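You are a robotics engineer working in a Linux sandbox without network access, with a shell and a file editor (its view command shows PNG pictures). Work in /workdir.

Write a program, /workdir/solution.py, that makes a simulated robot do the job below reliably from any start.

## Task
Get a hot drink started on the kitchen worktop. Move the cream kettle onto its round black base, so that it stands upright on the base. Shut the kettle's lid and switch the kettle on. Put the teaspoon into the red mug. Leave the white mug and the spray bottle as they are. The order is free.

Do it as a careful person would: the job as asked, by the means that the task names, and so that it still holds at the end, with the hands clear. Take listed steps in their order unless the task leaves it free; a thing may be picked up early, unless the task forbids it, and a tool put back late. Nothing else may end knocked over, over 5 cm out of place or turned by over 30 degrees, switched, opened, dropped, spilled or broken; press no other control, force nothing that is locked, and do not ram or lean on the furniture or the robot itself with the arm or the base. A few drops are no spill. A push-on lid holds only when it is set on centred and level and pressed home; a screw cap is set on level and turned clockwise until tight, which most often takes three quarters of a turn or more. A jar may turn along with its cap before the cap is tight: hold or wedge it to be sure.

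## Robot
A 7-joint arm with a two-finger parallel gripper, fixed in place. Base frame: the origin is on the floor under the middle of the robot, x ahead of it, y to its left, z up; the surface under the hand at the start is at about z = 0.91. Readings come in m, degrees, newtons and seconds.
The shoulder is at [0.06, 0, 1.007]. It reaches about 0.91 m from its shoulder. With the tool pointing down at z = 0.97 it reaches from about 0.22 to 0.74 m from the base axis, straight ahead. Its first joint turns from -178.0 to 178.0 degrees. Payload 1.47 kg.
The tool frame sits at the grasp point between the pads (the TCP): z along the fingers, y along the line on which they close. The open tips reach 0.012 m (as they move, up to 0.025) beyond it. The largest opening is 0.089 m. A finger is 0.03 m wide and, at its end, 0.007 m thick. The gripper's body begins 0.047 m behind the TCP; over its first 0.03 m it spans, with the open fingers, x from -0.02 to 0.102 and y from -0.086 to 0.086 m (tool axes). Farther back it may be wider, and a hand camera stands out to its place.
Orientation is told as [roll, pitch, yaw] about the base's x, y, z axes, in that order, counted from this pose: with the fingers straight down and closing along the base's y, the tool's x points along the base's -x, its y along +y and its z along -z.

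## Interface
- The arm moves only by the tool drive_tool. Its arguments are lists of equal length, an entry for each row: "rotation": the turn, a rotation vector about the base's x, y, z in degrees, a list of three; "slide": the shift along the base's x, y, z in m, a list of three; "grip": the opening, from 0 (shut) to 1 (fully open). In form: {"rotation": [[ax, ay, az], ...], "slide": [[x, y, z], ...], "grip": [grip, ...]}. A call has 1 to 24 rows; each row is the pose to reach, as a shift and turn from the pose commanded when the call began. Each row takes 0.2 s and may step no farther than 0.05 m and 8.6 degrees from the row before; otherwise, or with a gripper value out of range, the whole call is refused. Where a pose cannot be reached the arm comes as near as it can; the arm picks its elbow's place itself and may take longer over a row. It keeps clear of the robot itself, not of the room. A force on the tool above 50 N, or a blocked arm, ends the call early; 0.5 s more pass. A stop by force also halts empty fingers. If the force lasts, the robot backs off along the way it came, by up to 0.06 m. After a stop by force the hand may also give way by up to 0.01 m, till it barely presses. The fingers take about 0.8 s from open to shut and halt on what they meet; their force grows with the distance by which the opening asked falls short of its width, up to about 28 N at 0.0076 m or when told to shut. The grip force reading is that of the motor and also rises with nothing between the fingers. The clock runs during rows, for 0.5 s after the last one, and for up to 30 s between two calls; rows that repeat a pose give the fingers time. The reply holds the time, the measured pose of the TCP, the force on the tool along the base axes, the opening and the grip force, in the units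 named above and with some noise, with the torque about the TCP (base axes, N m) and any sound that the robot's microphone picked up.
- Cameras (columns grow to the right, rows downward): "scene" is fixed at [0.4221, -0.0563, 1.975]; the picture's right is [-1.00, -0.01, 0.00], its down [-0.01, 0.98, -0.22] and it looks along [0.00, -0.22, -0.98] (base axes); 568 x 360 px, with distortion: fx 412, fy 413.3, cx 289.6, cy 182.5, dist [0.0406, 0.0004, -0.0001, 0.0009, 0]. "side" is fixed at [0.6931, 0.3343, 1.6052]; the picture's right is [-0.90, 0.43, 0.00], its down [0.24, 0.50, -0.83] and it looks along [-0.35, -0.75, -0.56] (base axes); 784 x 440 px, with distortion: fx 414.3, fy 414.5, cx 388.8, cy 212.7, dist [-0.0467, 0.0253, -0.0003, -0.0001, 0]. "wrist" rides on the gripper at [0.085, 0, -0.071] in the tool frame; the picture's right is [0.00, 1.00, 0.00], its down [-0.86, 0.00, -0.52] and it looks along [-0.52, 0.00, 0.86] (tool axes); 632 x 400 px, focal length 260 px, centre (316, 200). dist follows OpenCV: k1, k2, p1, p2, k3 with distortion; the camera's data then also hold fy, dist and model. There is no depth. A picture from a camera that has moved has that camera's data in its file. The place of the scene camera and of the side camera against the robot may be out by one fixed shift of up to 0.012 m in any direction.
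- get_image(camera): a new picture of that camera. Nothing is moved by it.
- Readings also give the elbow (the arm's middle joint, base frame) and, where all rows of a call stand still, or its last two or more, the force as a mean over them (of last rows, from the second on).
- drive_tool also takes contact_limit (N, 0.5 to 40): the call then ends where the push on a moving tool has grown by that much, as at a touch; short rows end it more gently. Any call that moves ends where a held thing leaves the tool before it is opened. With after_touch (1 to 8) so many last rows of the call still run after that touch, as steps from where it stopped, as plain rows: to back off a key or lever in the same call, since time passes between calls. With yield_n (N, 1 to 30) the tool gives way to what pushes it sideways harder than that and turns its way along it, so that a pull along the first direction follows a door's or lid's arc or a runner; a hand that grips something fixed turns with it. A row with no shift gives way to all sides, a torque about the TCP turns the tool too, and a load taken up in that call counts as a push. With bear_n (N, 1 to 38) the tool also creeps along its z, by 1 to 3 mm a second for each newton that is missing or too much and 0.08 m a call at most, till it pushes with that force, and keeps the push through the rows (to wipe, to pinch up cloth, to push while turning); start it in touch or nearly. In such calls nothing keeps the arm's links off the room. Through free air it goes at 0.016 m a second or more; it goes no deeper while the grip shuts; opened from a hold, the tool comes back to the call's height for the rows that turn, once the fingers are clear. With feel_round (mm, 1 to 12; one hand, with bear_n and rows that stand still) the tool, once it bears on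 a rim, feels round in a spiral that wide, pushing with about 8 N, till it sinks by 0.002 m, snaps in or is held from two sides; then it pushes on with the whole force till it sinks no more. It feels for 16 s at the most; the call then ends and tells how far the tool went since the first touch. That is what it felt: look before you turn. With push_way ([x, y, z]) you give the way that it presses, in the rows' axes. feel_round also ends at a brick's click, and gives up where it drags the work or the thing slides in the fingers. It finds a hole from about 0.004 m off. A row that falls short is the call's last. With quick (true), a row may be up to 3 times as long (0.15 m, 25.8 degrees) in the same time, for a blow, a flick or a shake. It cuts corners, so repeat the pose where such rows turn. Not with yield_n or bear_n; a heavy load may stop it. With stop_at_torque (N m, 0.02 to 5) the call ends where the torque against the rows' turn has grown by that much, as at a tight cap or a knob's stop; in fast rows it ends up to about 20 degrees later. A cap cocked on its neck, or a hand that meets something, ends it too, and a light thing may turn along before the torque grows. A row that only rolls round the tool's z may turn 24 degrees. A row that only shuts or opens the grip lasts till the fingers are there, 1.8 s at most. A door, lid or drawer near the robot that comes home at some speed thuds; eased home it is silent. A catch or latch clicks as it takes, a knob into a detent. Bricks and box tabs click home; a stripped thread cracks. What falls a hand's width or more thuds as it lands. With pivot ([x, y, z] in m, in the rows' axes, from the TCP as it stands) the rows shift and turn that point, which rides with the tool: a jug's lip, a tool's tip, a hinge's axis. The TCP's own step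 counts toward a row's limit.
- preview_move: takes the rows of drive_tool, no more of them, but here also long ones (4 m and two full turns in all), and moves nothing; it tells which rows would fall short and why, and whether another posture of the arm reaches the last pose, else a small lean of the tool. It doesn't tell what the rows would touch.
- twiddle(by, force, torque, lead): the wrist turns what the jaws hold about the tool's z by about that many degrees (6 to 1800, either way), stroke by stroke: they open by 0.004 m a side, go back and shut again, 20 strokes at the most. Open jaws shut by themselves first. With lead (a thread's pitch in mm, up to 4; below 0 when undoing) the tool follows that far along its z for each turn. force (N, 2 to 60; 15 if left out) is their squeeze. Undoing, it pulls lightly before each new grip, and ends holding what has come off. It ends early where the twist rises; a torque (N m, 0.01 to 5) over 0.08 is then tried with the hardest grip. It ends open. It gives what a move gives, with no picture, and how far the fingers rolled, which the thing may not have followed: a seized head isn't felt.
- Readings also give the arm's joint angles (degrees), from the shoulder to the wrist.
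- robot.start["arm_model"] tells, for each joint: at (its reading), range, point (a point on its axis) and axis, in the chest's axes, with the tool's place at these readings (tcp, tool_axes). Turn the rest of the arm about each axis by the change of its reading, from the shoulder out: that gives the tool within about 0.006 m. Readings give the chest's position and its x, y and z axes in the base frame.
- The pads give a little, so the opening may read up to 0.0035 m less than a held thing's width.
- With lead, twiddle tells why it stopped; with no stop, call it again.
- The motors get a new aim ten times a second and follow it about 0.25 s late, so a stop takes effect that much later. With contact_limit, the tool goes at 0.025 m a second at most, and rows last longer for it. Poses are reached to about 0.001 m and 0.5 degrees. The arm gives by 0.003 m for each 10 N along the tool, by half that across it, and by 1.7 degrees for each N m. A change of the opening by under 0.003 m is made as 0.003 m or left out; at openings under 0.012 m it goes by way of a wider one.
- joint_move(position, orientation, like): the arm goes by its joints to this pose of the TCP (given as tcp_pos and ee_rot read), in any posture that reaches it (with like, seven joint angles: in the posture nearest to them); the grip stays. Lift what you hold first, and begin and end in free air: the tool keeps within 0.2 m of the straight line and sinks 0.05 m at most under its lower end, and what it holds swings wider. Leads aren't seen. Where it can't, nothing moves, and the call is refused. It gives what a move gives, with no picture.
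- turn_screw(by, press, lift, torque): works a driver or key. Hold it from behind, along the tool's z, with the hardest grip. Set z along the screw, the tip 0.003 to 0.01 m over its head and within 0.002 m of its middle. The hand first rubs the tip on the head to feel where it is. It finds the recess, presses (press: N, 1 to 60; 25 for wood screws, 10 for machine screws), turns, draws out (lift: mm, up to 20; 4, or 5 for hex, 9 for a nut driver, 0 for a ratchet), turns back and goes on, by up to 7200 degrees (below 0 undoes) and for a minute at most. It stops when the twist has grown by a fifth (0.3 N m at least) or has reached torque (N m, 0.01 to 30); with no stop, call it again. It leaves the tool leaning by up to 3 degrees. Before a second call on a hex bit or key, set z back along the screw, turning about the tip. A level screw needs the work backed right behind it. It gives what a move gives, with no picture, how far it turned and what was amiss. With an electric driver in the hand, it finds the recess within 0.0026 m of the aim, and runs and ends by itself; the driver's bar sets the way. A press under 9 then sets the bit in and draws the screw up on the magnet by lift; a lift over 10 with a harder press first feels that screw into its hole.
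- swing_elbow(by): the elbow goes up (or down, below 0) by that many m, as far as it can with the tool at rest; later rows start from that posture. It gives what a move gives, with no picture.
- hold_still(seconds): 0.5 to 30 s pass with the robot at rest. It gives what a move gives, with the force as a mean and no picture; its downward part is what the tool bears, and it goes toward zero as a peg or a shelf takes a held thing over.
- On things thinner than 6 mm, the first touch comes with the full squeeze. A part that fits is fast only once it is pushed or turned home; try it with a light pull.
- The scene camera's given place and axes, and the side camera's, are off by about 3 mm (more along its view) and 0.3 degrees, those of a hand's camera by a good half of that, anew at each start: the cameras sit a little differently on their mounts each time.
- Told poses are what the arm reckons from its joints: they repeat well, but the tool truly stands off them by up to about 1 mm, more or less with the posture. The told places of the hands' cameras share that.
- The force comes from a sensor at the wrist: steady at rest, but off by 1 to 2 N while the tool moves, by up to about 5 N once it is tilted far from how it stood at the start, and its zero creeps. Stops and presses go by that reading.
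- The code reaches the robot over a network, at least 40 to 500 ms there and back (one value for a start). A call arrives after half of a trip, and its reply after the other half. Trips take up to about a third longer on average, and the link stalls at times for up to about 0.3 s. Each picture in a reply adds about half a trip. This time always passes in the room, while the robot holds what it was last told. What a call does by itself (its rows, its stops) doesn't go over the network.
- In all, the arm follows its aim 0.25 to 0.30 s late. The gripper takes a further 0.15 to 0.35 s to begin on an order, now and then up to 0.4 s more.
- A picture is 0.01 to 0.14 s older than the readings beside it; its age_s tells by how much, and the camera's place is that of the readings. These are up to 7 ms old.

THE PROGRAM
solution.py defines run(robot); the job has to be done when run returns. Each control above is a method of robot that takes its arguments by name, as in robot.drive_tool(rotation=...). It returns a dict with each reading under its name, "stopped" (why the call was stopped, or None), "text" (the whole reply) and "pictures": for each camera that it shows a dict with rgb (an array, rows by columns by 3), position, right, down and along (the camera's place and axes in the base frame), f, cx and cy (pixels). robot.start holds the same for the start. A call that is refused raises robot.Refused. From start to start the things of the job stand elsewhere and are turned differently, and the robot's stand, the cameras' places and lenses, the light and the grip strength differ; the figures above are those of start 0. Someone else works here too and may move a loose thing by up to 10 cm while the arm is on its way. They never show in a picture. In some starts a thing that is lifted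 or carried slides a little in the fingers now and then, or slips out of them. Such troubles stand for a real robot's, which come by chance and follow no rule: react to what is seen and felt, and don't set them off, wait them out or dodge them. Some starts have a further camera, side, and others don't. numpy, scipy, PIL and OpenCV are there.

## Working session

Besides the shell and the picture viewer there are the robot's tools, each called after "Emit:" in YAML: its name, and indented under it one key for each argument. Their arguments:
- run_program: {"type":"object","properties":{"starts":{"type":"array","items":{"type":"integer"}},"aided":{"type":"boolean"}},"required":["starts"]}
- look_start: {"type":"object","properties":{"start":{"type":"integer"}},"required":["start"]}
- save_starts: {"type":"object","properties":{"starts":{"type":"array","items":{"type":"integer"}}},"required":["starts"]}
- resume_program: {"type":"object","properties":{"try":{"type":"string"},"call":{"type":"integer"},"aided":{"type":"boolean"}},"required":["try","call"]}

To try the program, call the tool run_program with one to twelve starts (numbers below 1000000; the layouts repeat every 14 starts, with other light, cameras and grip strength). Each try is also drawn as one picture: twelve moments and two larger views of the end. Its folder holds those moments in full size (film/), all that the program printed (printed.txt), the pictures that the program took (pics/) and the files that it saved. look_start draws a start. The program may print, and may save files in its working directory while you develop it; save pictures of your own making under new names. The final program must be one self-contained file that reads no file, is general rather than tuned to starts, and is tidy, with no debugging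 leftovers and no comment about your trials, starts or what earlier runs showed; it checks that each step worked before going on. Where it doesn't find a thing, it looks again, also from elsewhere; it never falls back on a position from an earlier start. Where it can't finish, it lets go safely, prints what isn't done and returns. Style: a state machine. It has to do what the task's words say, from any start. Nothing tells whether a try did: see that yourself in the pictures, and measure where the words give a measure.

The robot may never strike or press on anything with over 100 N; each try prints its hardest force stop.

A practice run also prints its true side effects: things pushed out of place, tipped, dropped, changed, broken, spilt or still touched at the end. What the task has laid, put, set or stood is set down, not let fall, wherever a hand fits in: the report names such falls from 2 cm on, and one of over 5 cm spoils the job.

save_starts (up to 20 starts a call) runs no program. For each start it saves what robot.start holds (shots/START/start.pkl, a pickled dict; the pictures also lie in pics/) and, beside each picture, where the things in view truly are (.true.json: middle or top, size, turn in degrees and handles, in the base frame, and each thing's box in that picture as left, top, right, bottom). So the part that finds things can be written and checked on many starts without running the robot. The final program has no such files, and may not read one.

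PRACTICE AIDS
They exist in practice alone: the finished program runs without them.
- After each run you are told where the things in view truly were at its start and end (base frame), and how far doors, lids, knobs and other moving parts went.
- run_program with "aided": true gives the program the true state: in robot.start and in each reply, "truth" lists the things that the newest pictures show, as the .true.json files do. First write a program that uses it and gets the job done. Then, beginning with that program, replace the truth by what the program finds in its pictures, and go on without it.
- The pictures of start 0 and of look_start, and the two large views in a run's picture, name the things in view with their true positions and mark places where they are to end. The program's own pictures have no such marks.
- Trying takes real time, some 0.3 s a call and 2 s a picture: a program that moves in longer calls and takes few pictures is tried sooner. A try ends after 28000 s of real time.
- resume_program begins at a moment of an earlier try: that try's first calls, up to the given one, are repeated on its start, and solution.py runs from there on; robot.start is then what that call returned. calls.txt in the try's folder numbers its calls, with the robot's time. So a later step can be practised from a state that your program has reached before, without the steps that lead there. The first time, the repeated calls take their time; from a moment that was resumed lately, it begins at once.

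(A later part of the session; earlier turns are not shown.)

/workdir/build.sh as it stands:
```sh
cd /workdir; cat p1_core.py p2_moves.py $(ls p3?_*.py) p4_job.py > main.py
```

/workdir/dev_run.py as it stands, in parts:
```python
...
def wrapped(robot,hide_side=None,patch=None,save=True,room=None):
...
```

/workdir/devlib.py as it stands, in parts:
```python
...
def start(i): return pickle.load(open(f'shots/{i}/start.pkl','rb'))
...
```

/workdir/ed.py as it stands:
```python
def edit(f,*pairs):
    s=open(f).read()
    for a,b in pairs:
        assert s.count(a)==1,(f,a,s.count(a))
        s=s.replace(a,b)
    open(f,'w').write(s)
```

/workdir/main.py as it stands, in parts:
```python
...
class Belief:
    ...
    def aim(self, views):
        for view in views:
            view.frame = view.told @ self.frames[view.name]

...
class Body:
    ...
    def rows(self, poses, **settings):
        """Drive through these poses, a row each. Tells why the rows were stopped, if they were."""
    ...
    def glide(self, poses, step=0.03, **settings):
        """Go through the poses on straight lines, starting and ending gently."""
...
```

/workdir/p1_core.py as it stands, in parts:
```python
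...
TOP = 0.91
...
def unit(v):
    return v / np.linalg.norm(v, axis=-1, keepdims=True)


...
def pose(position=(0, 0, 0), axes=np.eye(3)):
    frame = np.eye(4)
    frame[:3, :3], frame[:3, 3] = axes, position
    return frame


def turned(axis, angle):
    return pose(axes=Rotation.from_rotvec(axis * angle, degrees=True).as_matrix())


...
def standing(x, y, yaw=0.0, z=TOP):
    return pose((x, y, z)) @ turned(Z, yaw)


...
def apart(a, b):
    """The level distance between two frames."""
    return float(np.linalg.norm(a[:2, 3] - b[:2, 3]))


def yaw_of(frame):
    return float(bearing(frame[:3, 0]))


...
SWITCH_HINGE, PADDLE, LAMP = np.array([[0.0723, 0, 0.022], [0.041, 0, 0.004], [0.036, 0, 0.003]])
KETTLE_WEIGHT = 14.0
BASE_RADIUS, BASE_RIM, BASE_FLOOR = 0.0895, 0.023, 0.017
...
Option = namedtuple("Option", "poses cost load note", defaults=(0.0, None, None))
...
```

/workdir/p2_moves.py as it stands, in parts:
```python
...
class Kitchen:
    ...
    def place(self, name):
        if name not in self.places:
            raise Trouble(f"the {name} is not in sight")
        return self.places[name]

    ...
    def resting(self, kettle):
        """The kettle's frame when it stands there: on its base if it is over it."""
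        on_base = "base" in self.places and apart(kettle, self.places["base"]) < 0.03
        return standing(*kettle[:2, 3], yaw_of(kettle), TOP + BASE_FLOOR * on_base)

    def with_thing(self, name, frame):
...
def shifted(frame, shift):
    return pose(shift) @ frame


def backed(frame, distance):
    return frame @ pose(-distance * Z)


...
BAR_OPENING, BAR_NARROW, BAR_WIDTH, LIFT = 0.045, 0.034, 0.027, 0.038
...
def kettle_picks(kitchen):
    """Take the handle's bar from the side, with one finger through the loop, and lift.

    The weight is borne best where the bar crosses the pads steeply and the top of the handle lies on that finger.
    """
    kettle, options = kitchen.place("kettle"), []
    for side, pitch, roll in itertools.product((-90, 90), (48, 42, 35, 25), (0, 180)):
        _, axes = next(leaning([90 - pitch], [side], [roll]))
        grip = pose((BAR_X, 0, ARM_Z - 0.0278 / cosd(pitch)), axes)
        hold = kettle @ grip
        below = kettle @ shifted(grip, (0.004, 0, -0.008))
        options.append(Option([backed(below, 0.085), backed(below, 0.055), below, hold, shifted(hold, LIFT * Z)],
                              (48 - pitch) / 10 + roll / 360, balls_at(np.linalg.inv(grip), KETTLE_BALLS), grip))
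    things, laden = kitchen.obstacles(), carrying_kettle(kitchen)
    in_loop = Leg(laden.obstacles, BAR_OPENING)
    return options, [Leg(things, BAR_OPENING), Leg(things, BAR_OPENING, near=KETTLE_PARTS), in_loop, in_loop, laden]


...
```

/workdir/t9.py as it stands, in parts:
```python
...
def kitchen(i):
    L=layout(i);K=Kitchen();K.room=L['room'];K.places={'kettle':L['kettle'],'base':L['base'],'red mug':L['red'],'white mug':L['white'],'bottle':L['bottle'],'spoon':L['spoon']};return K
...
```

View /workdir/runs/034_start113/film.png

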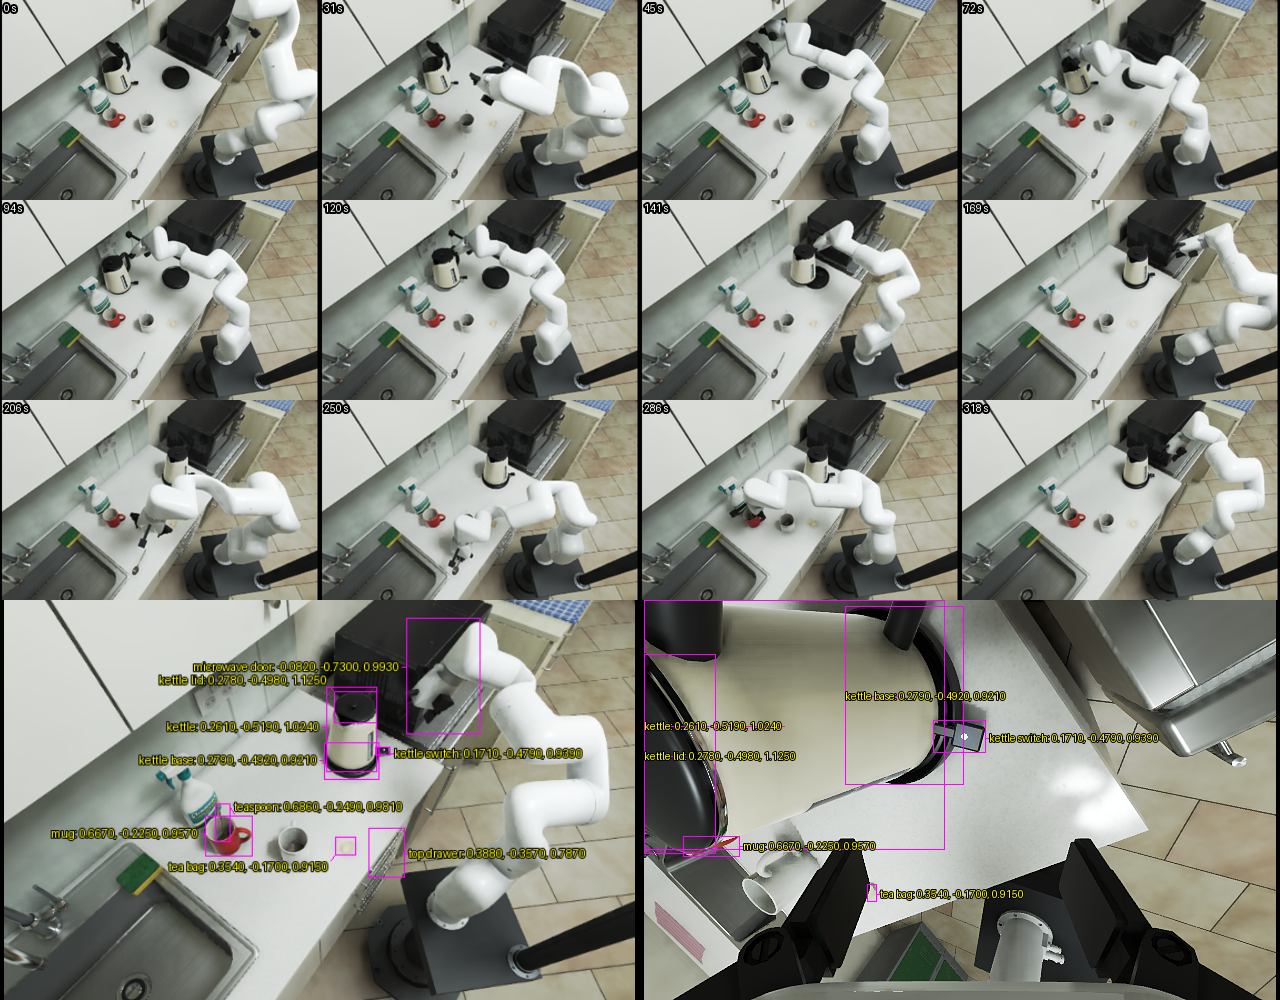

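```bash
cd /workdir && ls runs/034_start113 runs/034_start113/film; cat s31.py; grep -n "left the tool" -B6 -A6 runs/034_start113/calls.txt | cut -c1-220
```

```text
runs/034_start113:
calls.txt
film
film.png
pics
printed.txt
solution.py

runs/034_start113/film:
00_0s.png
01_31s.png
02_45s.png
03_72s.png
04_94s.png
05_120s.png
06_141s.png
07_169s.png
08_206s.png
09_250s.png
10_286s.png
11_318s.png
import glob,pickle,sys,numpy as np,devtruth
from main import *
for r in sorted(sum([glob.glob('runs/%s*'%a) for a in sys.argv[1:]],[])):
    hang=None
    for f in sorted(glob.glob(r+'/look*.pkl')):
        d=pickle.load(open(f,'rb'));x=d['extra'];D=devtruth.decode(d['truth'],x['room'],x['belief'][0]);B=x['belief'][0]
        if 'kettle' not in D or 'base' not in D or 'kettle' not in B or 'base' not in B: continue
        if d['label']=='carry kettle': hang=(D['ktilt'],np.degrees(np.arccos(B['kettle'][2,2])),(at(np.linalg.inv(D['kettle']),at(B['kettle'],.1*Z))*1000)[:2].round(),(at(np.linalg.inv(D['base']),B['base'][:3,3])*1000)[:2].round())
        if d['label']=='inspect kettle':
            print(r[5:],'seat err',(-at(np.linalg.inv(D['kettle']),D['base'][:3,3])*1000)[:2].round(),'z',D['kettle'][2,3],'tilt true %d seen %.1f'%hang[:2],'hang err',hang[2],'base err %.0f'%np.linalg.norm(hang[3]));break
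```

Emit:
run_program:
  starts: [119,120,121,122,123,124,125]

```text
start 119: the program ran to its end; ended at 236 s after 164 calls; force stops 0; side effects: none; picture: runs/035_start119/film.png
truly, at the start (base frame, m): kettle middle [0.508, -0.411, 1.008], turned -135.0 degrees; kettle base top [0.205, -0.519, 0.927], turned -110.0 degrees; kettle lid middle [0.493, -0.427, 1.166], turned to 81.9 degrees (shut 0.0, open 82.0); kettle switch middle [0.423, -0.36, 0.932], turned to -0.0 degrees (shut 0.0, open 14.0); teaspoon middle [0.368, -0.117, 0.917], turned -165.0 degrees; mug middle [0.635, -0.252, 0.957], turned -146.0 degrees
truly, at the end (base frame, m): kettle middle [0.18, -0.54, 1.024], turned -147.0 degrees; kettle lid middle [0.203, -0.525, 1.125], turned to -0.0 degrees (shut 0.0, open 82.0); kettle switch middle [0.108, -0.472, 0.939], turned to 14.0 degrees (shut 0.0, open 14.0); teaspoon middle [0.67, -0.238, 0.98], turned -165.0 degrees; mug middle [0.635, -0.252, 0.957], turned -146.0 degrees; kettle base middle [0.205, -0.519, 0.921], turned -110.0 degrees; microwave door middle [-0.117, -0.765, 0.993], turned to 0.0 degrees (shut 0.0, open 100.0); tea bag middle [0.319, -0.205, 0.915]
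truly, parts that move: kettle lid turns from 0 (shut) to 82 (open) degrees: 81.9 at the start, -0 to 81.9 on the way, -0 at the end; kettle switch turns from 0 (shut) to 14 (open) degrees: -0 at the start, -0 to 14 on the way, 14 at the end; spray bottle trigger turns from 0 (shut) to 20 (open) degrees: -0 at the start, -0 to -0 on the way, -0 at the end; socket switch turns from -7 (shut) to 7 (open) degrees: -7 at the start, -7 to -7 on the way, -7 at the end; second socket switch turns from -7 (shut) to 7 (open) degrees: 7 at the start, 7 to 7 on the way, 7 at the end; top drawer slides from 0 (shut) to 475 (open) mm: 0 at the start, 0 to 0 on the way, 0 at the end; second drawer slides from 0 (shut) to 475 (open) mm: 0 at the start, 0 to 0 on the way, 0 at the end; microwave door turns from 0 (shut) to 100 (open) degrees: 0 at the start, 0 to 0 on the way, 0 at the end
find room
survey
decide
tip lid
press lid
decide
lift kettle
carry kettle
set kettle down
inspect kettle
decide
take spoon
put spoon
inspect mug
decide
press switch
inspect switch
decide
finish

start 120: the program ran to its end; ended at 254 s after 149 calls; force stops 0; side effects: none; picture: runs/035_start120/film.png
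truly, at the start (base frame, m): kettle middle [0.508, -0.411, 1.008], turned -135.0 degrees; kettle base top [0.332, -0.59, 0.927], turned 42.0 degrees; kettle lid middle [0.493, -0.427, 1.166], turned to 81.9 degrees (shut 0.0, open 82.0); kettle switch middle [0.423, -0.36, 0.932], turned to -0.0 degrees (shut 0.0, open 14.0); teaspoon middle [0.494, 0.026, 0.917], turned -105.0 degrees; mug middle [0.669, -0.221, 0.957], turned 75.0 degrees; mug middle [0.46, -0.219, 0.957], turned -95.0 degrees; tea bag middle [0.319, -0.205, 0.915]
truly, at the end (base frame, m): kettle middle [0.313, -0.616, 1.024], turned -135.0 degrees; kettle lid middle [0.333, -0.596, 1.125], turned to -0.0 degrees (shut 0.0, open 82.0); kettle switch middle [0.229, -0.564, 0.939], turned to 14.0 degrees (shut 0.0, open 14.0); teaspoon middle [0.685, -0.236, 0.98], turned 178.0 degrees; mug middle [0.669, -0.221, 0.957], turned 75.0 degrees; kettle base middle [0.332, -0.59, 0.921], turned 42.0 degrees; tea bag middle [0.319, -0.205, 0.915]; microwave door middle [-0.117, -0.765, 0.993], turned to 0.0 degrees (shut 0.0, open 100.0); mug middle [0.46, -0.219, 0.957], turned -95.0 degrees
truly, parts that move: kettle lid turns from 0 (shut) to 82 (open) degrees: 81.9 at the start, -0 to 81.9 on the way, -0 at the end; kettle switch turns from 0 (shut) to 14 (open) degrees: -0 at the start, -0 to 14 on the way, 14 at the end; spray bottle trigger turns from 0 (shut) to 20 (open) degrees: -0 at the start, -0 to -0 on the way, -0 at the end; microwave door turns from 0 (shut) to 100 (open) degrees: 0 at the start, 0 to 0 on the way, 0 at the end; second socket switch turns from -7 (shut) to 7 (open) degrees: 7 at the start, 7 to 7 on the way, 7 at the end; socket switch turns from -7 (shut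) to 7 (open) degrees: -7 at the start, -7 to -7 on the way, -7 at the end; tap spout turns from 0 (shut) to 60 (open) degrees: 0 at the start, 0 to 0 on the way, 0 at the end; tap lever turns from 0 (shut) to 40 (open) degrees: 0 at the start, 0 to 0 on the way, 0 at the end
find room
survey
decide
tip lid
press lid
decide
lift kettle
carry kettle
set kettle down
inspect kettle
decide
take spoon
put spoon
inspect mug
decide
press switch
inspect switch
decide
finish

start 121: the program ran to its end; ended at 230 s after 145 calls; force stops 0; side effects: none; picture: runs/035_start121/film.png
truly, at the start (base frame, m): kettle middle [0.544, -0.376, 1.008], turned -135.0 degrees; kettle base top [0.369, -0.572, 0.927], turned -171.0 degrees; kettle lid middle [0.529, -0.391, 1.166], turned to 81.9 degrees (shut 0.0, open 82.0); kettle switch middle [0.458, -0.324, 0.932], turned to -0.0 degrees (shut 0.0, open 14.0); teaspoon middle [0.616, -0.03, 0.917], turned -59.0 degrees; mug middle [0.677, -0.209, 0.957], turned -130.0 degrees
truly, at the end (base frame, m): kettle middle [0.342, -0.591, 1.024], turned -147.0 degrees; kettle lid middle [0.366, -0.576, 1.125], turned to -0.0 degrees (shut 0.0, open 82.0); kettle switch middle [0.27, -0.524, 0.939], turned to 14.0 degrees (shut 0.0, open 14.0); teaspoon middle [0.709, -0.19, 0.98], turned -166.0 degrees; mug middle [0.677, -0.209, 0.957], turned -130.0 degrees; kettle base middle [0.369, -0.572, 0.921], turned -171.0 degrees; tea bag middle [0.354, -0.17, 0.915]; top drawer middle [0.388, -0.357, 0.787], slid to 0.0 (shut 0.0, open 0.475); microwave door middle [-0.082, -0.73, 0.993], turned to 0.0 degrees (shut 0.0, open 100.0); mug middle [0.495, -0.184, 0.957], turned -95.0 degrees
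truly, parts that move: kettle lid turns from 0 (shut) to 82 (open) degrees: 81.9 at the start, -0 to 81.9 on the way, -0 at the end; kettle switch turns from 0 (shut) to 14 (open) degrees: -0 at the start, -0 to 14 on the way, 14 at the end; spray bottle trigger turns from 0 (shut) to 20 (open) degrees: -0 at the start, -0 to -0 on the way, -0 at the end; socket switch turns from -7 (shut) to 7 (open) degrees: -7 at the start, -7 to -7 on the way, -7 at the end; second socket switch turns from -7 (shut) to 7 (open) degrees: 7 at the start, 7 to 7 on the way, 7 at the end; top drawer slides from 0 (shut) to 475 (open) mm: 0 at the start, 0 to 0 on the way, 0 at the end; second drawer slides from 0 (shut) to 475 (open) mm: 0 at the start, 0 to 0 on the way, 0 at the end; microwave door turns from 0 (shut) to 100 (open) degrees: 0 at the start, 0 to 0 on the way, 0 at the end
find room
survey
decide
tip lid
press lid
decide
lift kettle
carry kettle
set kettle down
inspect kettle
decide
take spoon
put spoon
inspect mug
decide
press switch
inspect switch
decide
finish

start 122: the program ran to its end; ended at 229 s after 155 calls; force stops 0; side effects: none; picture: runs/035_start122/film.png
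truly, at the start (base frame, m): kettle middle [0.417, -0.616, 1.008], turned 144.0 degrees; kettle base top [0.134, -0.46, 0.927], turned 46.0 degrees; kettle lid middle [0.4, -0.604, 1.166], turned to 81.9 degrees (shut 0.0, open 82.0); kettle switch middle [0.455, -0.524, 0.932], turned to -0.0 degrees (shut 0.0, open 14.0); teaspoon middle [0.359, -0.142, 0.917], turned 41.0 degrees; mug middle [0.538, -0.057, 0.957], turned -50.0 degrees; mug middle [0.424, -0.254, 0.957], turned -95.0 degrees; tea bag middle [0.284, -0.241, 0.915]
truly, at the end (base frame, m): kettle middle [0.129, -0.434, 1.024], turned 107.0 degrees; kettle lid middle [0.137, -0.461, 1.125], turned to -0.0 degrees (shut 0.0, open 82.0); kettle switch middle [0.214, -0.383, 0.939], turned to 14.0 degrees (shut 0.0, open 14.0); teaspoon middle [0.537, -0.062, 0.98], turned 120.0 degrees; mug middle [0.538, -0.057, 0.957], turned -50.0 degrees; tea bag middle [0.284, -0.241, 0.915]; mug middle [0.424, -0.254, 0.957], turned -95.0 degrees; kettle base middle [0.134, -0.461, 0.921], turned 45.0 degrees; top drawer middle [0.317, -0.428, 0.787], slid to 0.0 (shut 0.0, open 0.475); spray bottle middle [0.679, -0.396, 1.045], turned -135.0 degrees; spray bottle trigger middle [0.705, -0.37, 1.135], turned to -0.0 degrees (shut 0.0, open 20.0); socket switch middle [0.596, -0.646, 1.167], turned to -7.0 degrees (shut -7.0, open 7.0); second socket switch middle [0.575, -0.667, 1.167], turned to 7.0 degrees (shut -7.0, open 7.0)
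truly, parts that move: kettle lid turns from 0 (shut) to 82 (open) degrees: 81.9 at the start, -0 to 81.9 on the way, -0 at the end; kettle switch turns from 0 (shut) to 14 (open) degrees: -0 at the start, -0 to 14 on the way, 14 at the end; spray bottle trigger turns from 0 (shut) to 20 (open) degrees: -0 at the start, -0 to -0 on the way, -0 at the end; socket switch turns from -7 (shut) to 7 (open) degrees: -7 at the start, -7 to -7 on the way, -7 at the end; second socket switch turns from -7 (shut) to 7 (open) degrees: 7 at the start, 7 to 7 on the way, 7 at the end; top drawer slides from 0 (shut) to 475 (open) mm: 0 at the start, 0 to 0 on the way, 0 at the end
find room
survey
decide
tip lid
press lid
decide
lift kettle
carry kettle
set kettle down
inspect kettle
decide
take spoon
put spoon
inspect mug
decide
press switch
inspect switch
decide
finish

start 123: the program ran to its end; ended at 264 s after 168 calls; force stops 0; side effects: none; picture: runs/035_start123/film.png
truly, at the start (base frame, m): kettle middle [0.235, -0.82, 1.008], turned -167.0 degrees; kettle base top [0.077, -0.548, 0.927], turned -169.0 degrees; kettle lid middle [0.214, -0.826, 1.166], turned to 81.9 degrees (shut 0.0, open 82.0); kettle switch middle [0.189, -0.732, 0.932], turned to -0.0 degrees (shut 0.0, open 14.0); teaspoon middle [0.596, -0.342, 0.917], turned 78.0 degrees; mug middle [0.626, -0.577, 0.957], turned 155.0 degrees
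truly, at the end (base frame, m): kettle middle [0.043, -0.556, 1.024], turned -172.0 degrees; kettle lid middle [0.071, -0.553, 1.125], turned to -0.0 degrees (shut 0.0, open 82.0); kettle switch middle [0.007, -0.465, 0.939], turned to 14.0 degrees (shut 0.0, open 14.0); teaspoon middle [0.652, -0.602, 0.98], turned 121.0 degrees; mug middle [0.626, -0.577, 0.957], turned 155.0 degrees; kettle base middle [0.076, -0.55, 0.921], turned -169.0 degrees; microwave door middle [-0.324, -0.458, 0.993], turned to 0.0 degrees (shut 0.0, open 100.0); tea bag middle [0.38, -0.371, 0.915]; microwave turntable middle [-0.333, -0.623, 0.9], turned to 0.0 degrees (shut 0.0, open 90.0); top drawer middle [0.271, -0.527, 0.787], slid to 0.0 (shut 0.0, open 0.475)
truly, parts that move: kettle lid turns from 0 (shut) to 82 (open) degrees: 81.9 at the start, -0 to 81.9 on the way, -0 at the end; kettle switch turns from 0 (shut) to 14 (open) degrees: -0 at the start, -0 to 14 on the way, 14 at the end; spray bottle trigger turns from 0 (shut) to 20 (open) degrees: -0 at the start, -0 to -0 on the way, -0 at the end; socket switch turns from -7 (shut) to 7 (open) degrees: -7 at the start, -7 to -7 on the way, -7 at the end; second socket switch turns from -7 (shut) to 7 (open) degrees: 7 at the start, 7 to 7 on the way, 7 at the end; top drawer slides from 0 (shut) to 475 (open) mm: 0 at the start, 0 to 0 on the way, 0 at the end; microwave turntable turns from 0 (shut) to 90 (open) degrees: 0 at the start, 0 to 0 on the way, 0 at the end; microwave door turns from 0 (shut) to 100 (open) degrees: 0 at the start, 0 to 0 on the way, 0 at the end
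find room
survey
decide
tip lid
press lid
decide
lift kettle
carry kettle
set kettle down
inspect kettle
decide
take spoon
put spoon
inspect mug
decide
press switch
inspect switch
decide
finish

start 124: the program ran to its end; ended at 291 s after 204 calls; force stops 0; side effects: none; picture: runs/035_start124/film.png
truly, at the start (base frame, m): kettle middle [0.671, -0.484, 1.008], turned -119.0 degrees; kettle base top [0.427, -0.631, 0.927], turned -16.0 degrees; kettle lid middle [0.661, -0.503, 1.166], turned to 81.3 degrees (shut 0.0, open 82.0); kettle switch middle [0.575, -0.459, 0.932], turned to 0.0 degrees (shut 0.0, open 14.0); teaspoon middle [0.552, 0.055, 0.917], turned -176.0 degrees; mug middle [0.706, -0.102, 0.957], turned 9.0 degrees; tea bag middle [0.39, -0.135, 0.915]; mug middle [0.53, -0.148, 0.957], turned -95.0 degrees
truly, at the end (base frame, m): kettle middle [0.397, -0.634, 1.024], turned -175.0 degrees; kettle lid middle [0.425, -0.631, 1.125], turned to -0.0 degrees (shut 0.0, open 82.0); kettle switch middle [0.365, -0.541, 0.939], turned to 14.0 degrees (shut 0.0, open 14.0); teaspoon middle [0.707, -0.113, 0.98], turned 167.0 degrees; mug middle [0.706, -0.102, 0.957], turned 9.0 degrees; kettle base middle [0.426, -0.631, 0.921], turned -16.0 degrees; microwave door middle [-0.046, -0.694, 0.993], turned to 0.0 degrees (shut 0.0, open 100.0); top drawer middle [0.423, -0.322, 0.787], slid to 0.0 (shut 0.0, open 0.475); tea bag middle [0.39, -0.135, 0.915]; second socket switch middle [0.682, -0.561, 1.167], turned to 7.0 degrees (shut -7.0, open 7.0); socket switch middle [0.703, -0.54, 1.167], turned to -6.9 degrees (shut -7.0, open 7.0)
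truly, parts that move: kettle lid turns from 0 (shut) to 82 (open) degrees: 81.3 at the start, -0 to 81.3 on the way, -0 at the end; kettle switch turns from 0 (shut) to 14 (open) degrees: 0 at the start, 0 to 14 on the way, 14 at the end; spray bottle trigger turns from 0 (shut) to 20 (open) degrees: -0 at the start, -0 to -0 on the way, -0 at the end; socket switch turns from -7 (shut) to 7 (open) degrees: -6.9 at the start, -6.9 to -6.9 on the way, -6.9 at the end; second socket switch turns from -7 (shut) to 7 (open) degrees: 7 at the start, 7 to 7 on the way, 7 at the end; top drawer slides from 0 (shut) to 475 (open) mm: 0 at the start, 0 to 0 on the way, 0 at the end; microwave door turns from 0 (shut) to 100 (open) degrees: 0 at the start, 0 to 0 on the way, 0 at the end; tap spout turns from 0 (shut) to 60 (open) degrees: 0 at the start, 0 to 0 on the way, 0 at the end
find room
survey
decide
tip lid
press lid
decide
lift kettle
carry kettle
  the kettle has slid in the fingers
let go
recover
survey
decide
take spoon
put spoon
inspect mug
decide
lift kettle
carry kettle
set kettle down
inspect kettle
decide
press switch
inspect switch
decide
finish

start 125: the program ran to its end; ended at 343 s after 209 calls; force stops 0; side effects: none; picture: runs/035_start125/film.png
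truly, at the start (base frame, m): kettle middle [0.601, -0.412, 1.008], turned 147.0 degrees; kettle base top [0.37, -0.641, 0.927], turned 180.0 degrees; kettle lid middle [0.583, -0.4, 1.166], turned to 81.9 degrees (shut 0.0, open 82.0); kettle switch middle [0.634, -0.318, 0.932], turned to -0.0 degrees (shut 0.0, open 14.0); teaspoon middle [0.544, 0.06, 0.917], turned -47.0 degrees; mug middle [0.639, -0.088, 0.957], turned -81.0 degrees; tea bag middle [0.354, -0.17, 0.915]; mug middle [0.495, -0.184, 0.957], turned -95.0 degrees
truly, at the end (base frame, m): kettle middle [0.347, -0.626, 1.024], turned 147.0 degrees; kettle lid middle [0.37, -0.642, 1.125], turned to -0.0 degrees (shut 0.0, open 82.0); kettle switch middle [0.38, -0.533, 0.939], turned to 14.0 degrees (shut 0.0, open 14.0); teaspoon middle [0.642, -0.051, 0.98], turned -106.0 degrees; mug middle [0.639, -0.088, 0.957], turned -81.0 degrees; kettle base middle [0.37, -0.641, 0.921], turned 180.0 degrees; mug middle [0.495, -0.184, 0.957], turned -95.0 degrees; tea bag middle [0.354, -0.17, 0.915]; spray bottle middle [0.75, -0.325, 1.045], turned -135.0 degrees; spray bottle trigger middle [0.776, -0.299, 1.135], turned to -0.0 degrees (shut 0.0, open 20.0)
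truly, parts that move: kettle lid turns from 0 (shut) to 82 (open) degrees: 81.9 at the start, -0 to 81.9 on the way, -0 at the end; kettle switch turns from 0 (shut) to 14 (open) degrees: -0 at the start, -0 to 14 on the way, 14 at the end; spray bottle trigger turns from 0 (shut) to 20 (open) degrees: -0 at the start, -0 to -0 on the way, -0 at the end; socket switch turns from -7 (shut) to 7 (open) degrees: -7 at the start, -7 to -7 on the way, -7 at the end; microwave door turns from 0 (shut) to 100 (open) degrees: 0 at the start, 0 to 0 on the way, 0 at the end; tap spout turns from 0 (shut) to 60 (open) degrees: 0 at the start, 0 to 0 on the way, 0 at the end
find room
survey
decide
tip lid
press lid
decide
lift kettle
carry kettle
set kettle down
inspect kettle
decide
take spoon
  trouble: the fingers missed the spoon
recover
survey
decide
take spoon
put spoon
inspect mug
decide
press switch
inspect switch
decide
finish
```

```bash
cd /workdir; for f in t9 t10 t11 t12 t13 t14 t15; do echo "== $f"; head -c 500 $f.py; done
```

```text
== t9
import sys,time
from devlib import start
from t8 import layout
from main import *
np.set_printoptions(precision=3,suppress=True,linewidth=170)
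def kitchen(i):
    L=layout(i);K=Kitchen();K.room=L['room'];K.places={'kettle':L['kettle'],'base':L['base'],'red mug':L['red'],'white mug':L['white'],'bottle':L['bottle'],'spoon':L['spoon']};return K
def gd(g):
    z=g[:3,2];return 'pitch %d from %d cam %+d'%(round(-np.degrees(np.arcsin(z[2]))),round(bearing(-z)),np.sign(g[2,0]))
if __name__=='__main__':== t10
from t9 import *
import pickle,glob
log=pickle.load(open(glob.glob('runs/011_start0/**/log.pkl',recursive=True)[0],'rb'));A=Arm(start(0))
ds=[]
for a,b,c,s,t,e in log:
    Lb=A.balls(b[None])[0];eb=A.joint_lines(A.forward(b[None])[0])[0][0,3]
    m=tube_gap(Lb,(-0.115,0.165,-1,0.03,0,1.6))[0]
    if c is None: print('None',a.round(),b.round(),eb,m);continue
    d=np.linalg.norm(A.balls(c[None])[0]-Lb,axis=-1).max();ds.append(d)
    if d>0.012: print(b.round(),(c-b).round(),'%.3f'%d,eb,np.array(e== t11
from t9 import *
class FB: pass
def job(i):
    s=start(i);J=Job.__new__(Job);J.body=FB();J.body.joints=np.array(s['joint angles']);J.planner=Planner(Arm(s));J.kitchen=kitchen(i);J.kitchen.lid=0;return J
if __name__=='__main__':
  for i in map(int,sys.argv[1:]):
    J=job(i);K=J.kitchen;t=time.time()
    picks=J.planner.plans(*kettle_picks(K),J.body.joints);out={}
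    for p in picks:
        if gd(p.note) in out and out[gd(p.note)][0]: continue
        c=J.carries(K,p.poses[-1],p.last,p.note);ou== t12
from why import *
K=kitchen(0);K.lid=0;O=K.obstacles();N=names(O)
for pitch in (36,42,48,54):
  for op,off in ((.056,0),(.046,0),(.046,.003),(.044,.003)):
    _,axes=next(leaning([90-pitch],[-90],[0]));grip=backed(pose((BAR_X+off,0,ARM_Z-0.033/cosd(pitch)-0.004),axes),.005);p=K.places['kettle']@grip
    pads,rest=(balls_at(p,b) for b in hand_balls(op));g=O.gap(rest[:,None]);k=np.argmin(g)
    print(pitch,op,off,'pads',worst(O,pads),'rest',worst(O,rest),hand_balls(op)[1][k],np.sort(g)[:3]*1000)
== t13
import pickle,numpy as np,glob,cv2
from main import *
import devtruth
for r in sorted(glob.glob('runs/02[0-2]_*'),key=lambda s:int(s.split('start')[1])):
    o=[]
    for f in sorted(glob.glob(r+'/look*.pkl')):
        d=pickle.load(open(f,'rb'))
        if d['label']=='base':
            t=[t for t in d['truth'] if t['name']=='kettle'][0];h=d['extra']['held'][1]
            c=np.array(t['centre'])-0.0316*heading(t['yaw']);e=at(np.linalg.inv(h),c)
            o+=['%s: p%d w%.1f tilt%d dyaw%d e(%== t14
from t9 import *
import devtruth
for i in range(14):
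    s=start(i);P=Planner(Arm(s));q=np.array(s['joint angles']);K=kitchen(i);o=[];stands=[];t=time.time()
    for count,middle in enumerate((.22,.58)*3):
        spots=[(x,middle+y,z) for x in (.03,.2,.37,.54) for y in (-.2,0,.2) for z in (.01,.03+.3*x)]
        op,legs=viewpoints(K,P,at(K.room,spots),(.46,.6),(50,85),tuple(K.places)+('handle','lid'),stands)
        pl=P.plans(op,legs,q)
        for k,p in enumerate(pl[:10]):
            r=P.ro== t15
from t9 import *
def first(K,P,q):
    sp=P.plans(*spoon_picks(K),q);v={};seen=set()
    for p in sp:
        key=p.note.tobytes();seen.add(p.poses.tobytes())
        if key not in v: v[key]=len(P.plans(*spoon_drops(K,p.note),p.last))
        if v[key]>5:
            z=p.note[:3,2];sk=wrap(yaw_of(p.poses[2]@np.linalg.inv(p.note))-yaw_of(K.places['spoon']))
            return 't%d b%d s%d r%d n%d/%d d%d'%(round(np.degrees(np.arctan2(z[0],-z[2]))),round(np.degrees(np.arctan2(z[1],-z[2]))),round(sk
```

```bash
cd /workdir && python3 - <<'E'
import numpy as np
R={112:((.274,-.613,145),(.298,-.63),(.604,-.135),(.596,-.154,-46)),113:((.261,-.519,-128),(.279,-.492),(.686,-.249),(.667,-.225,174)),
114:((.639,-.234,97),(.643,-.263),(.685,.297),(.657,.275,-110)),115:((.177,-.578,-176),(.208,-.574),(.55,-.009),(.531,.024,138)),
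116:((.361,-.182,170),(.391,-.188),(.405,.368),(.402,.368,-3)),117:((.311,-.688,-137),(.334,-.665),(.388,-.172),(.383,-.177,46)),
118:((.356,-.112,179),(.383,-.115),(.542,.253),(.517,.274,120)),119:((.18,-.54,-147),(.205,-.519),(.67,-.238),(.635,-.252,-146)),
120:((.313,-.616,-135),(.332,-.59),(.685,-.236),(.669,-.221,75)),121:((.342,-.591,-147),(.369,-.572),(.709,-.19),(.677,-.209,-130)),
122:((.129,-.434,107),(.134,-.461),(.537,-.062),(.538,-.057,-50)),123:((.043,-.556,-172),(.076,-.55),(.652,-.602),(.626,-.577,155)),
124:((.397,-.634,-175),(.426,-.631),(.707,-.113),(.706,-.102,9)),125:((.347,-.626,147),(.37,-.641),(.642,-.051),(.639,-.088,-81))}
h=lambda a:np.array([np.cos(np.radians(a)),np.sin(np.radians(a))])
for s,(k,b,sp,m) in R.items():
    print(s,'seat %.1f'%(1000*np.linalg.norm(np.array(k[:2])-.0316*h(k[2])-b)),'spoon off mug axis %.0f'%(1000*np.linalg.norm(np.array(m[:2])-.019*h(m[2])-sp)))
E
grep -n "" runs/035_start124/calls.txt | sed -n 62,100p | cut -c1-200
```

```text
112 seat 2.2 spoon off mug axis 22
113 seat 2.6 spoon off mug axis 22
114 seat 2.4 spoon off mug axis 22
115 seat 1.9 spoon off mug axis 21
116 seat 1.2 spoon off mug axis 22
117 seat 1.5 spoon off mug axis 26
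118 seat 5.2 spoon off mug axis 16
119 seat 4.1 spoon off mug axis 20
120 seat 5.0 spoon off mug axis 21
121 seat 1.9 spoon off mug axis 20
122 seat 5.3 spoon off mug axis 23
123 seat 2.3 spoon off mug axis 19
124 seat 2.5 spoon off mug axis 21
125 seat 4.1 spoon off mug axis 19
62:62 97.2 s hold_still
63:63 98.8 s drive_tool
64:64 99.7 s drive_tool
65:65 101.3 s drive_tool
66:66 103.7 s drive_tool
67:67 104.8 s hold_still
68:68 104.8 s get_image
69:69 104.9 s get_image
70:70 105.0 s get_image
71:71 109.8 s drive_tool
72:72 112.4 s drive_tool
73:73 114.2 s drive_tool
74:74 116.0 s drive_tool
75:75 117.1 s hold_still
76:76 117.2 s get_image
77:77 117.2 s get_image
78:78 117.3 s get_image
79:79 124.1 s drive_tool
80:80 127.2 s drive_tool
81:81 129.2 s drive_tool
82:82 131.2 s drive_tool
83:83 132.7 s joint_move
84:84 133.8 s joint_move
85:85 135.0 s joint_move
86:86 136.1 s joint_move
87:87 138.0 s joint_move
88:88 138.1 s get_image
89:89 138.2 s get_image
90:90 138.3 s get_image
91:91 141.6 s joint_move
92:92 143.5 s joint_move
93:93 143.6 s get_image
94:94 143.7 s get_image
95:95 143.8 s get_image
96:96 148.2 s drive_tool
97:97 151.2 s joint_move
98:98 152.2 s joint_move
99:99 153.4 s joint_move
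100:100 154.4 s joint_move
```

```bash
cd /workdir && cp main.py main_run035.py && python3 - <<'E'
from ed import edit
edit('p2_moves.py',
('''        """The kettle's frame when it stands there: on its base if it is over it."""
        on_base = "base" in self.places and apart(kettle, self.places["base"]) < 0.03
        return standing(*kettle[:2, 3], yaw_of(kettle), TOP + BASE_FLOOR * on_base)
''','''        """The kettle's frame when it rests there: on its base, on the worktop, or tilted on both."""
        level = standing(*kettle[:2, 3], yaw_of(kettle))
        off = apart(level, self.places["base"]) if "base" in self.places else np.inf
        if off < BASE_RADIUS:
            return shifted(level, np.interp(off, (0.015, 0.03), (BASE_FLOOR, BASE_RIM - 0.002)) * Z)
        if off > BASE_RADIUS + FOOT_RADIUS - 0.005:
            return level
        away = unit(level[:3, 3] - self.places["base"][:3, 3])
        edge = pose(level[:3, 3] + FOOT_RADIUS * away)
        tilt = np.degrees(np.arctan2(BASE_RIM, off + FOOT_RADIUS - BASE_RADIUS))
        return edge @ turned(np.cross(Z, away), tilt) @ np.linalg.inv(edge) @ level
'''),
('''        options.append(Option([backed(below, 0.085), backed(below, 0.055), below, hold, shifted(hold, LIFT * Z)],''',
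 '''        options.append(Option([backed(below, 0.085), backed(below, 0.055), below, hold, lifted @ grip],'''),
('''    kettle, options = kitchen.place("kettle"), []
    for side, pitch, roll''','''    kettle, options = kitchen.place("kettle"), []
    lifted = standing(*kettle[:2, 3], yaw_of(kettle), kettle[2, 3] + LIFT)
    for side, pitch, roll'''),
)
edit('p1_core.py',("KETTLE_WEIGHT = 14.0","KETTLE_WEIGHT, FOOT_RADIUS = 14.0, 0.076"))
E
sh build.sh
cat > solution.py <<'E'
import sys; sys.path.insert(0,'/workdir')
import dev_run, numpy as np
from main import *
def run(robot):
    k=[t for t in robot.start['truth'] if t['name']=='kettle'][0]['centre']
    lim={0.495:0.125,0.631:0.07,0.566:0.155,0.647:0.11}.get(round(k[0],3),0.12)
    def patch(job,tap):
        b=job.body;glide=b.glide;done=[]
        def g(poses,*a,**kw):
            if job.held=='kettle' and job.taken and not done:
                way=apart(b.aim@np.linalg.inv(job.grip),job.kitchen.place('base'))
                if way<lim+0.012:
                    done.append(1);print('INJECT at way %.3f'%way)
                    b.opening=0.05;b.rows([b.aim]*6);b.opening=0;b.rows([b.aim]*5);print(' width',b.width,'force',b.force,'slipped',b.slipped)
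            return glide(poses,*a,**kw)
        b.glide=g
        job.kitchen.spoon_in_mug=True
    dev_run.wrapped(robot,patch=patch)
E
```

```text
(no output)
```

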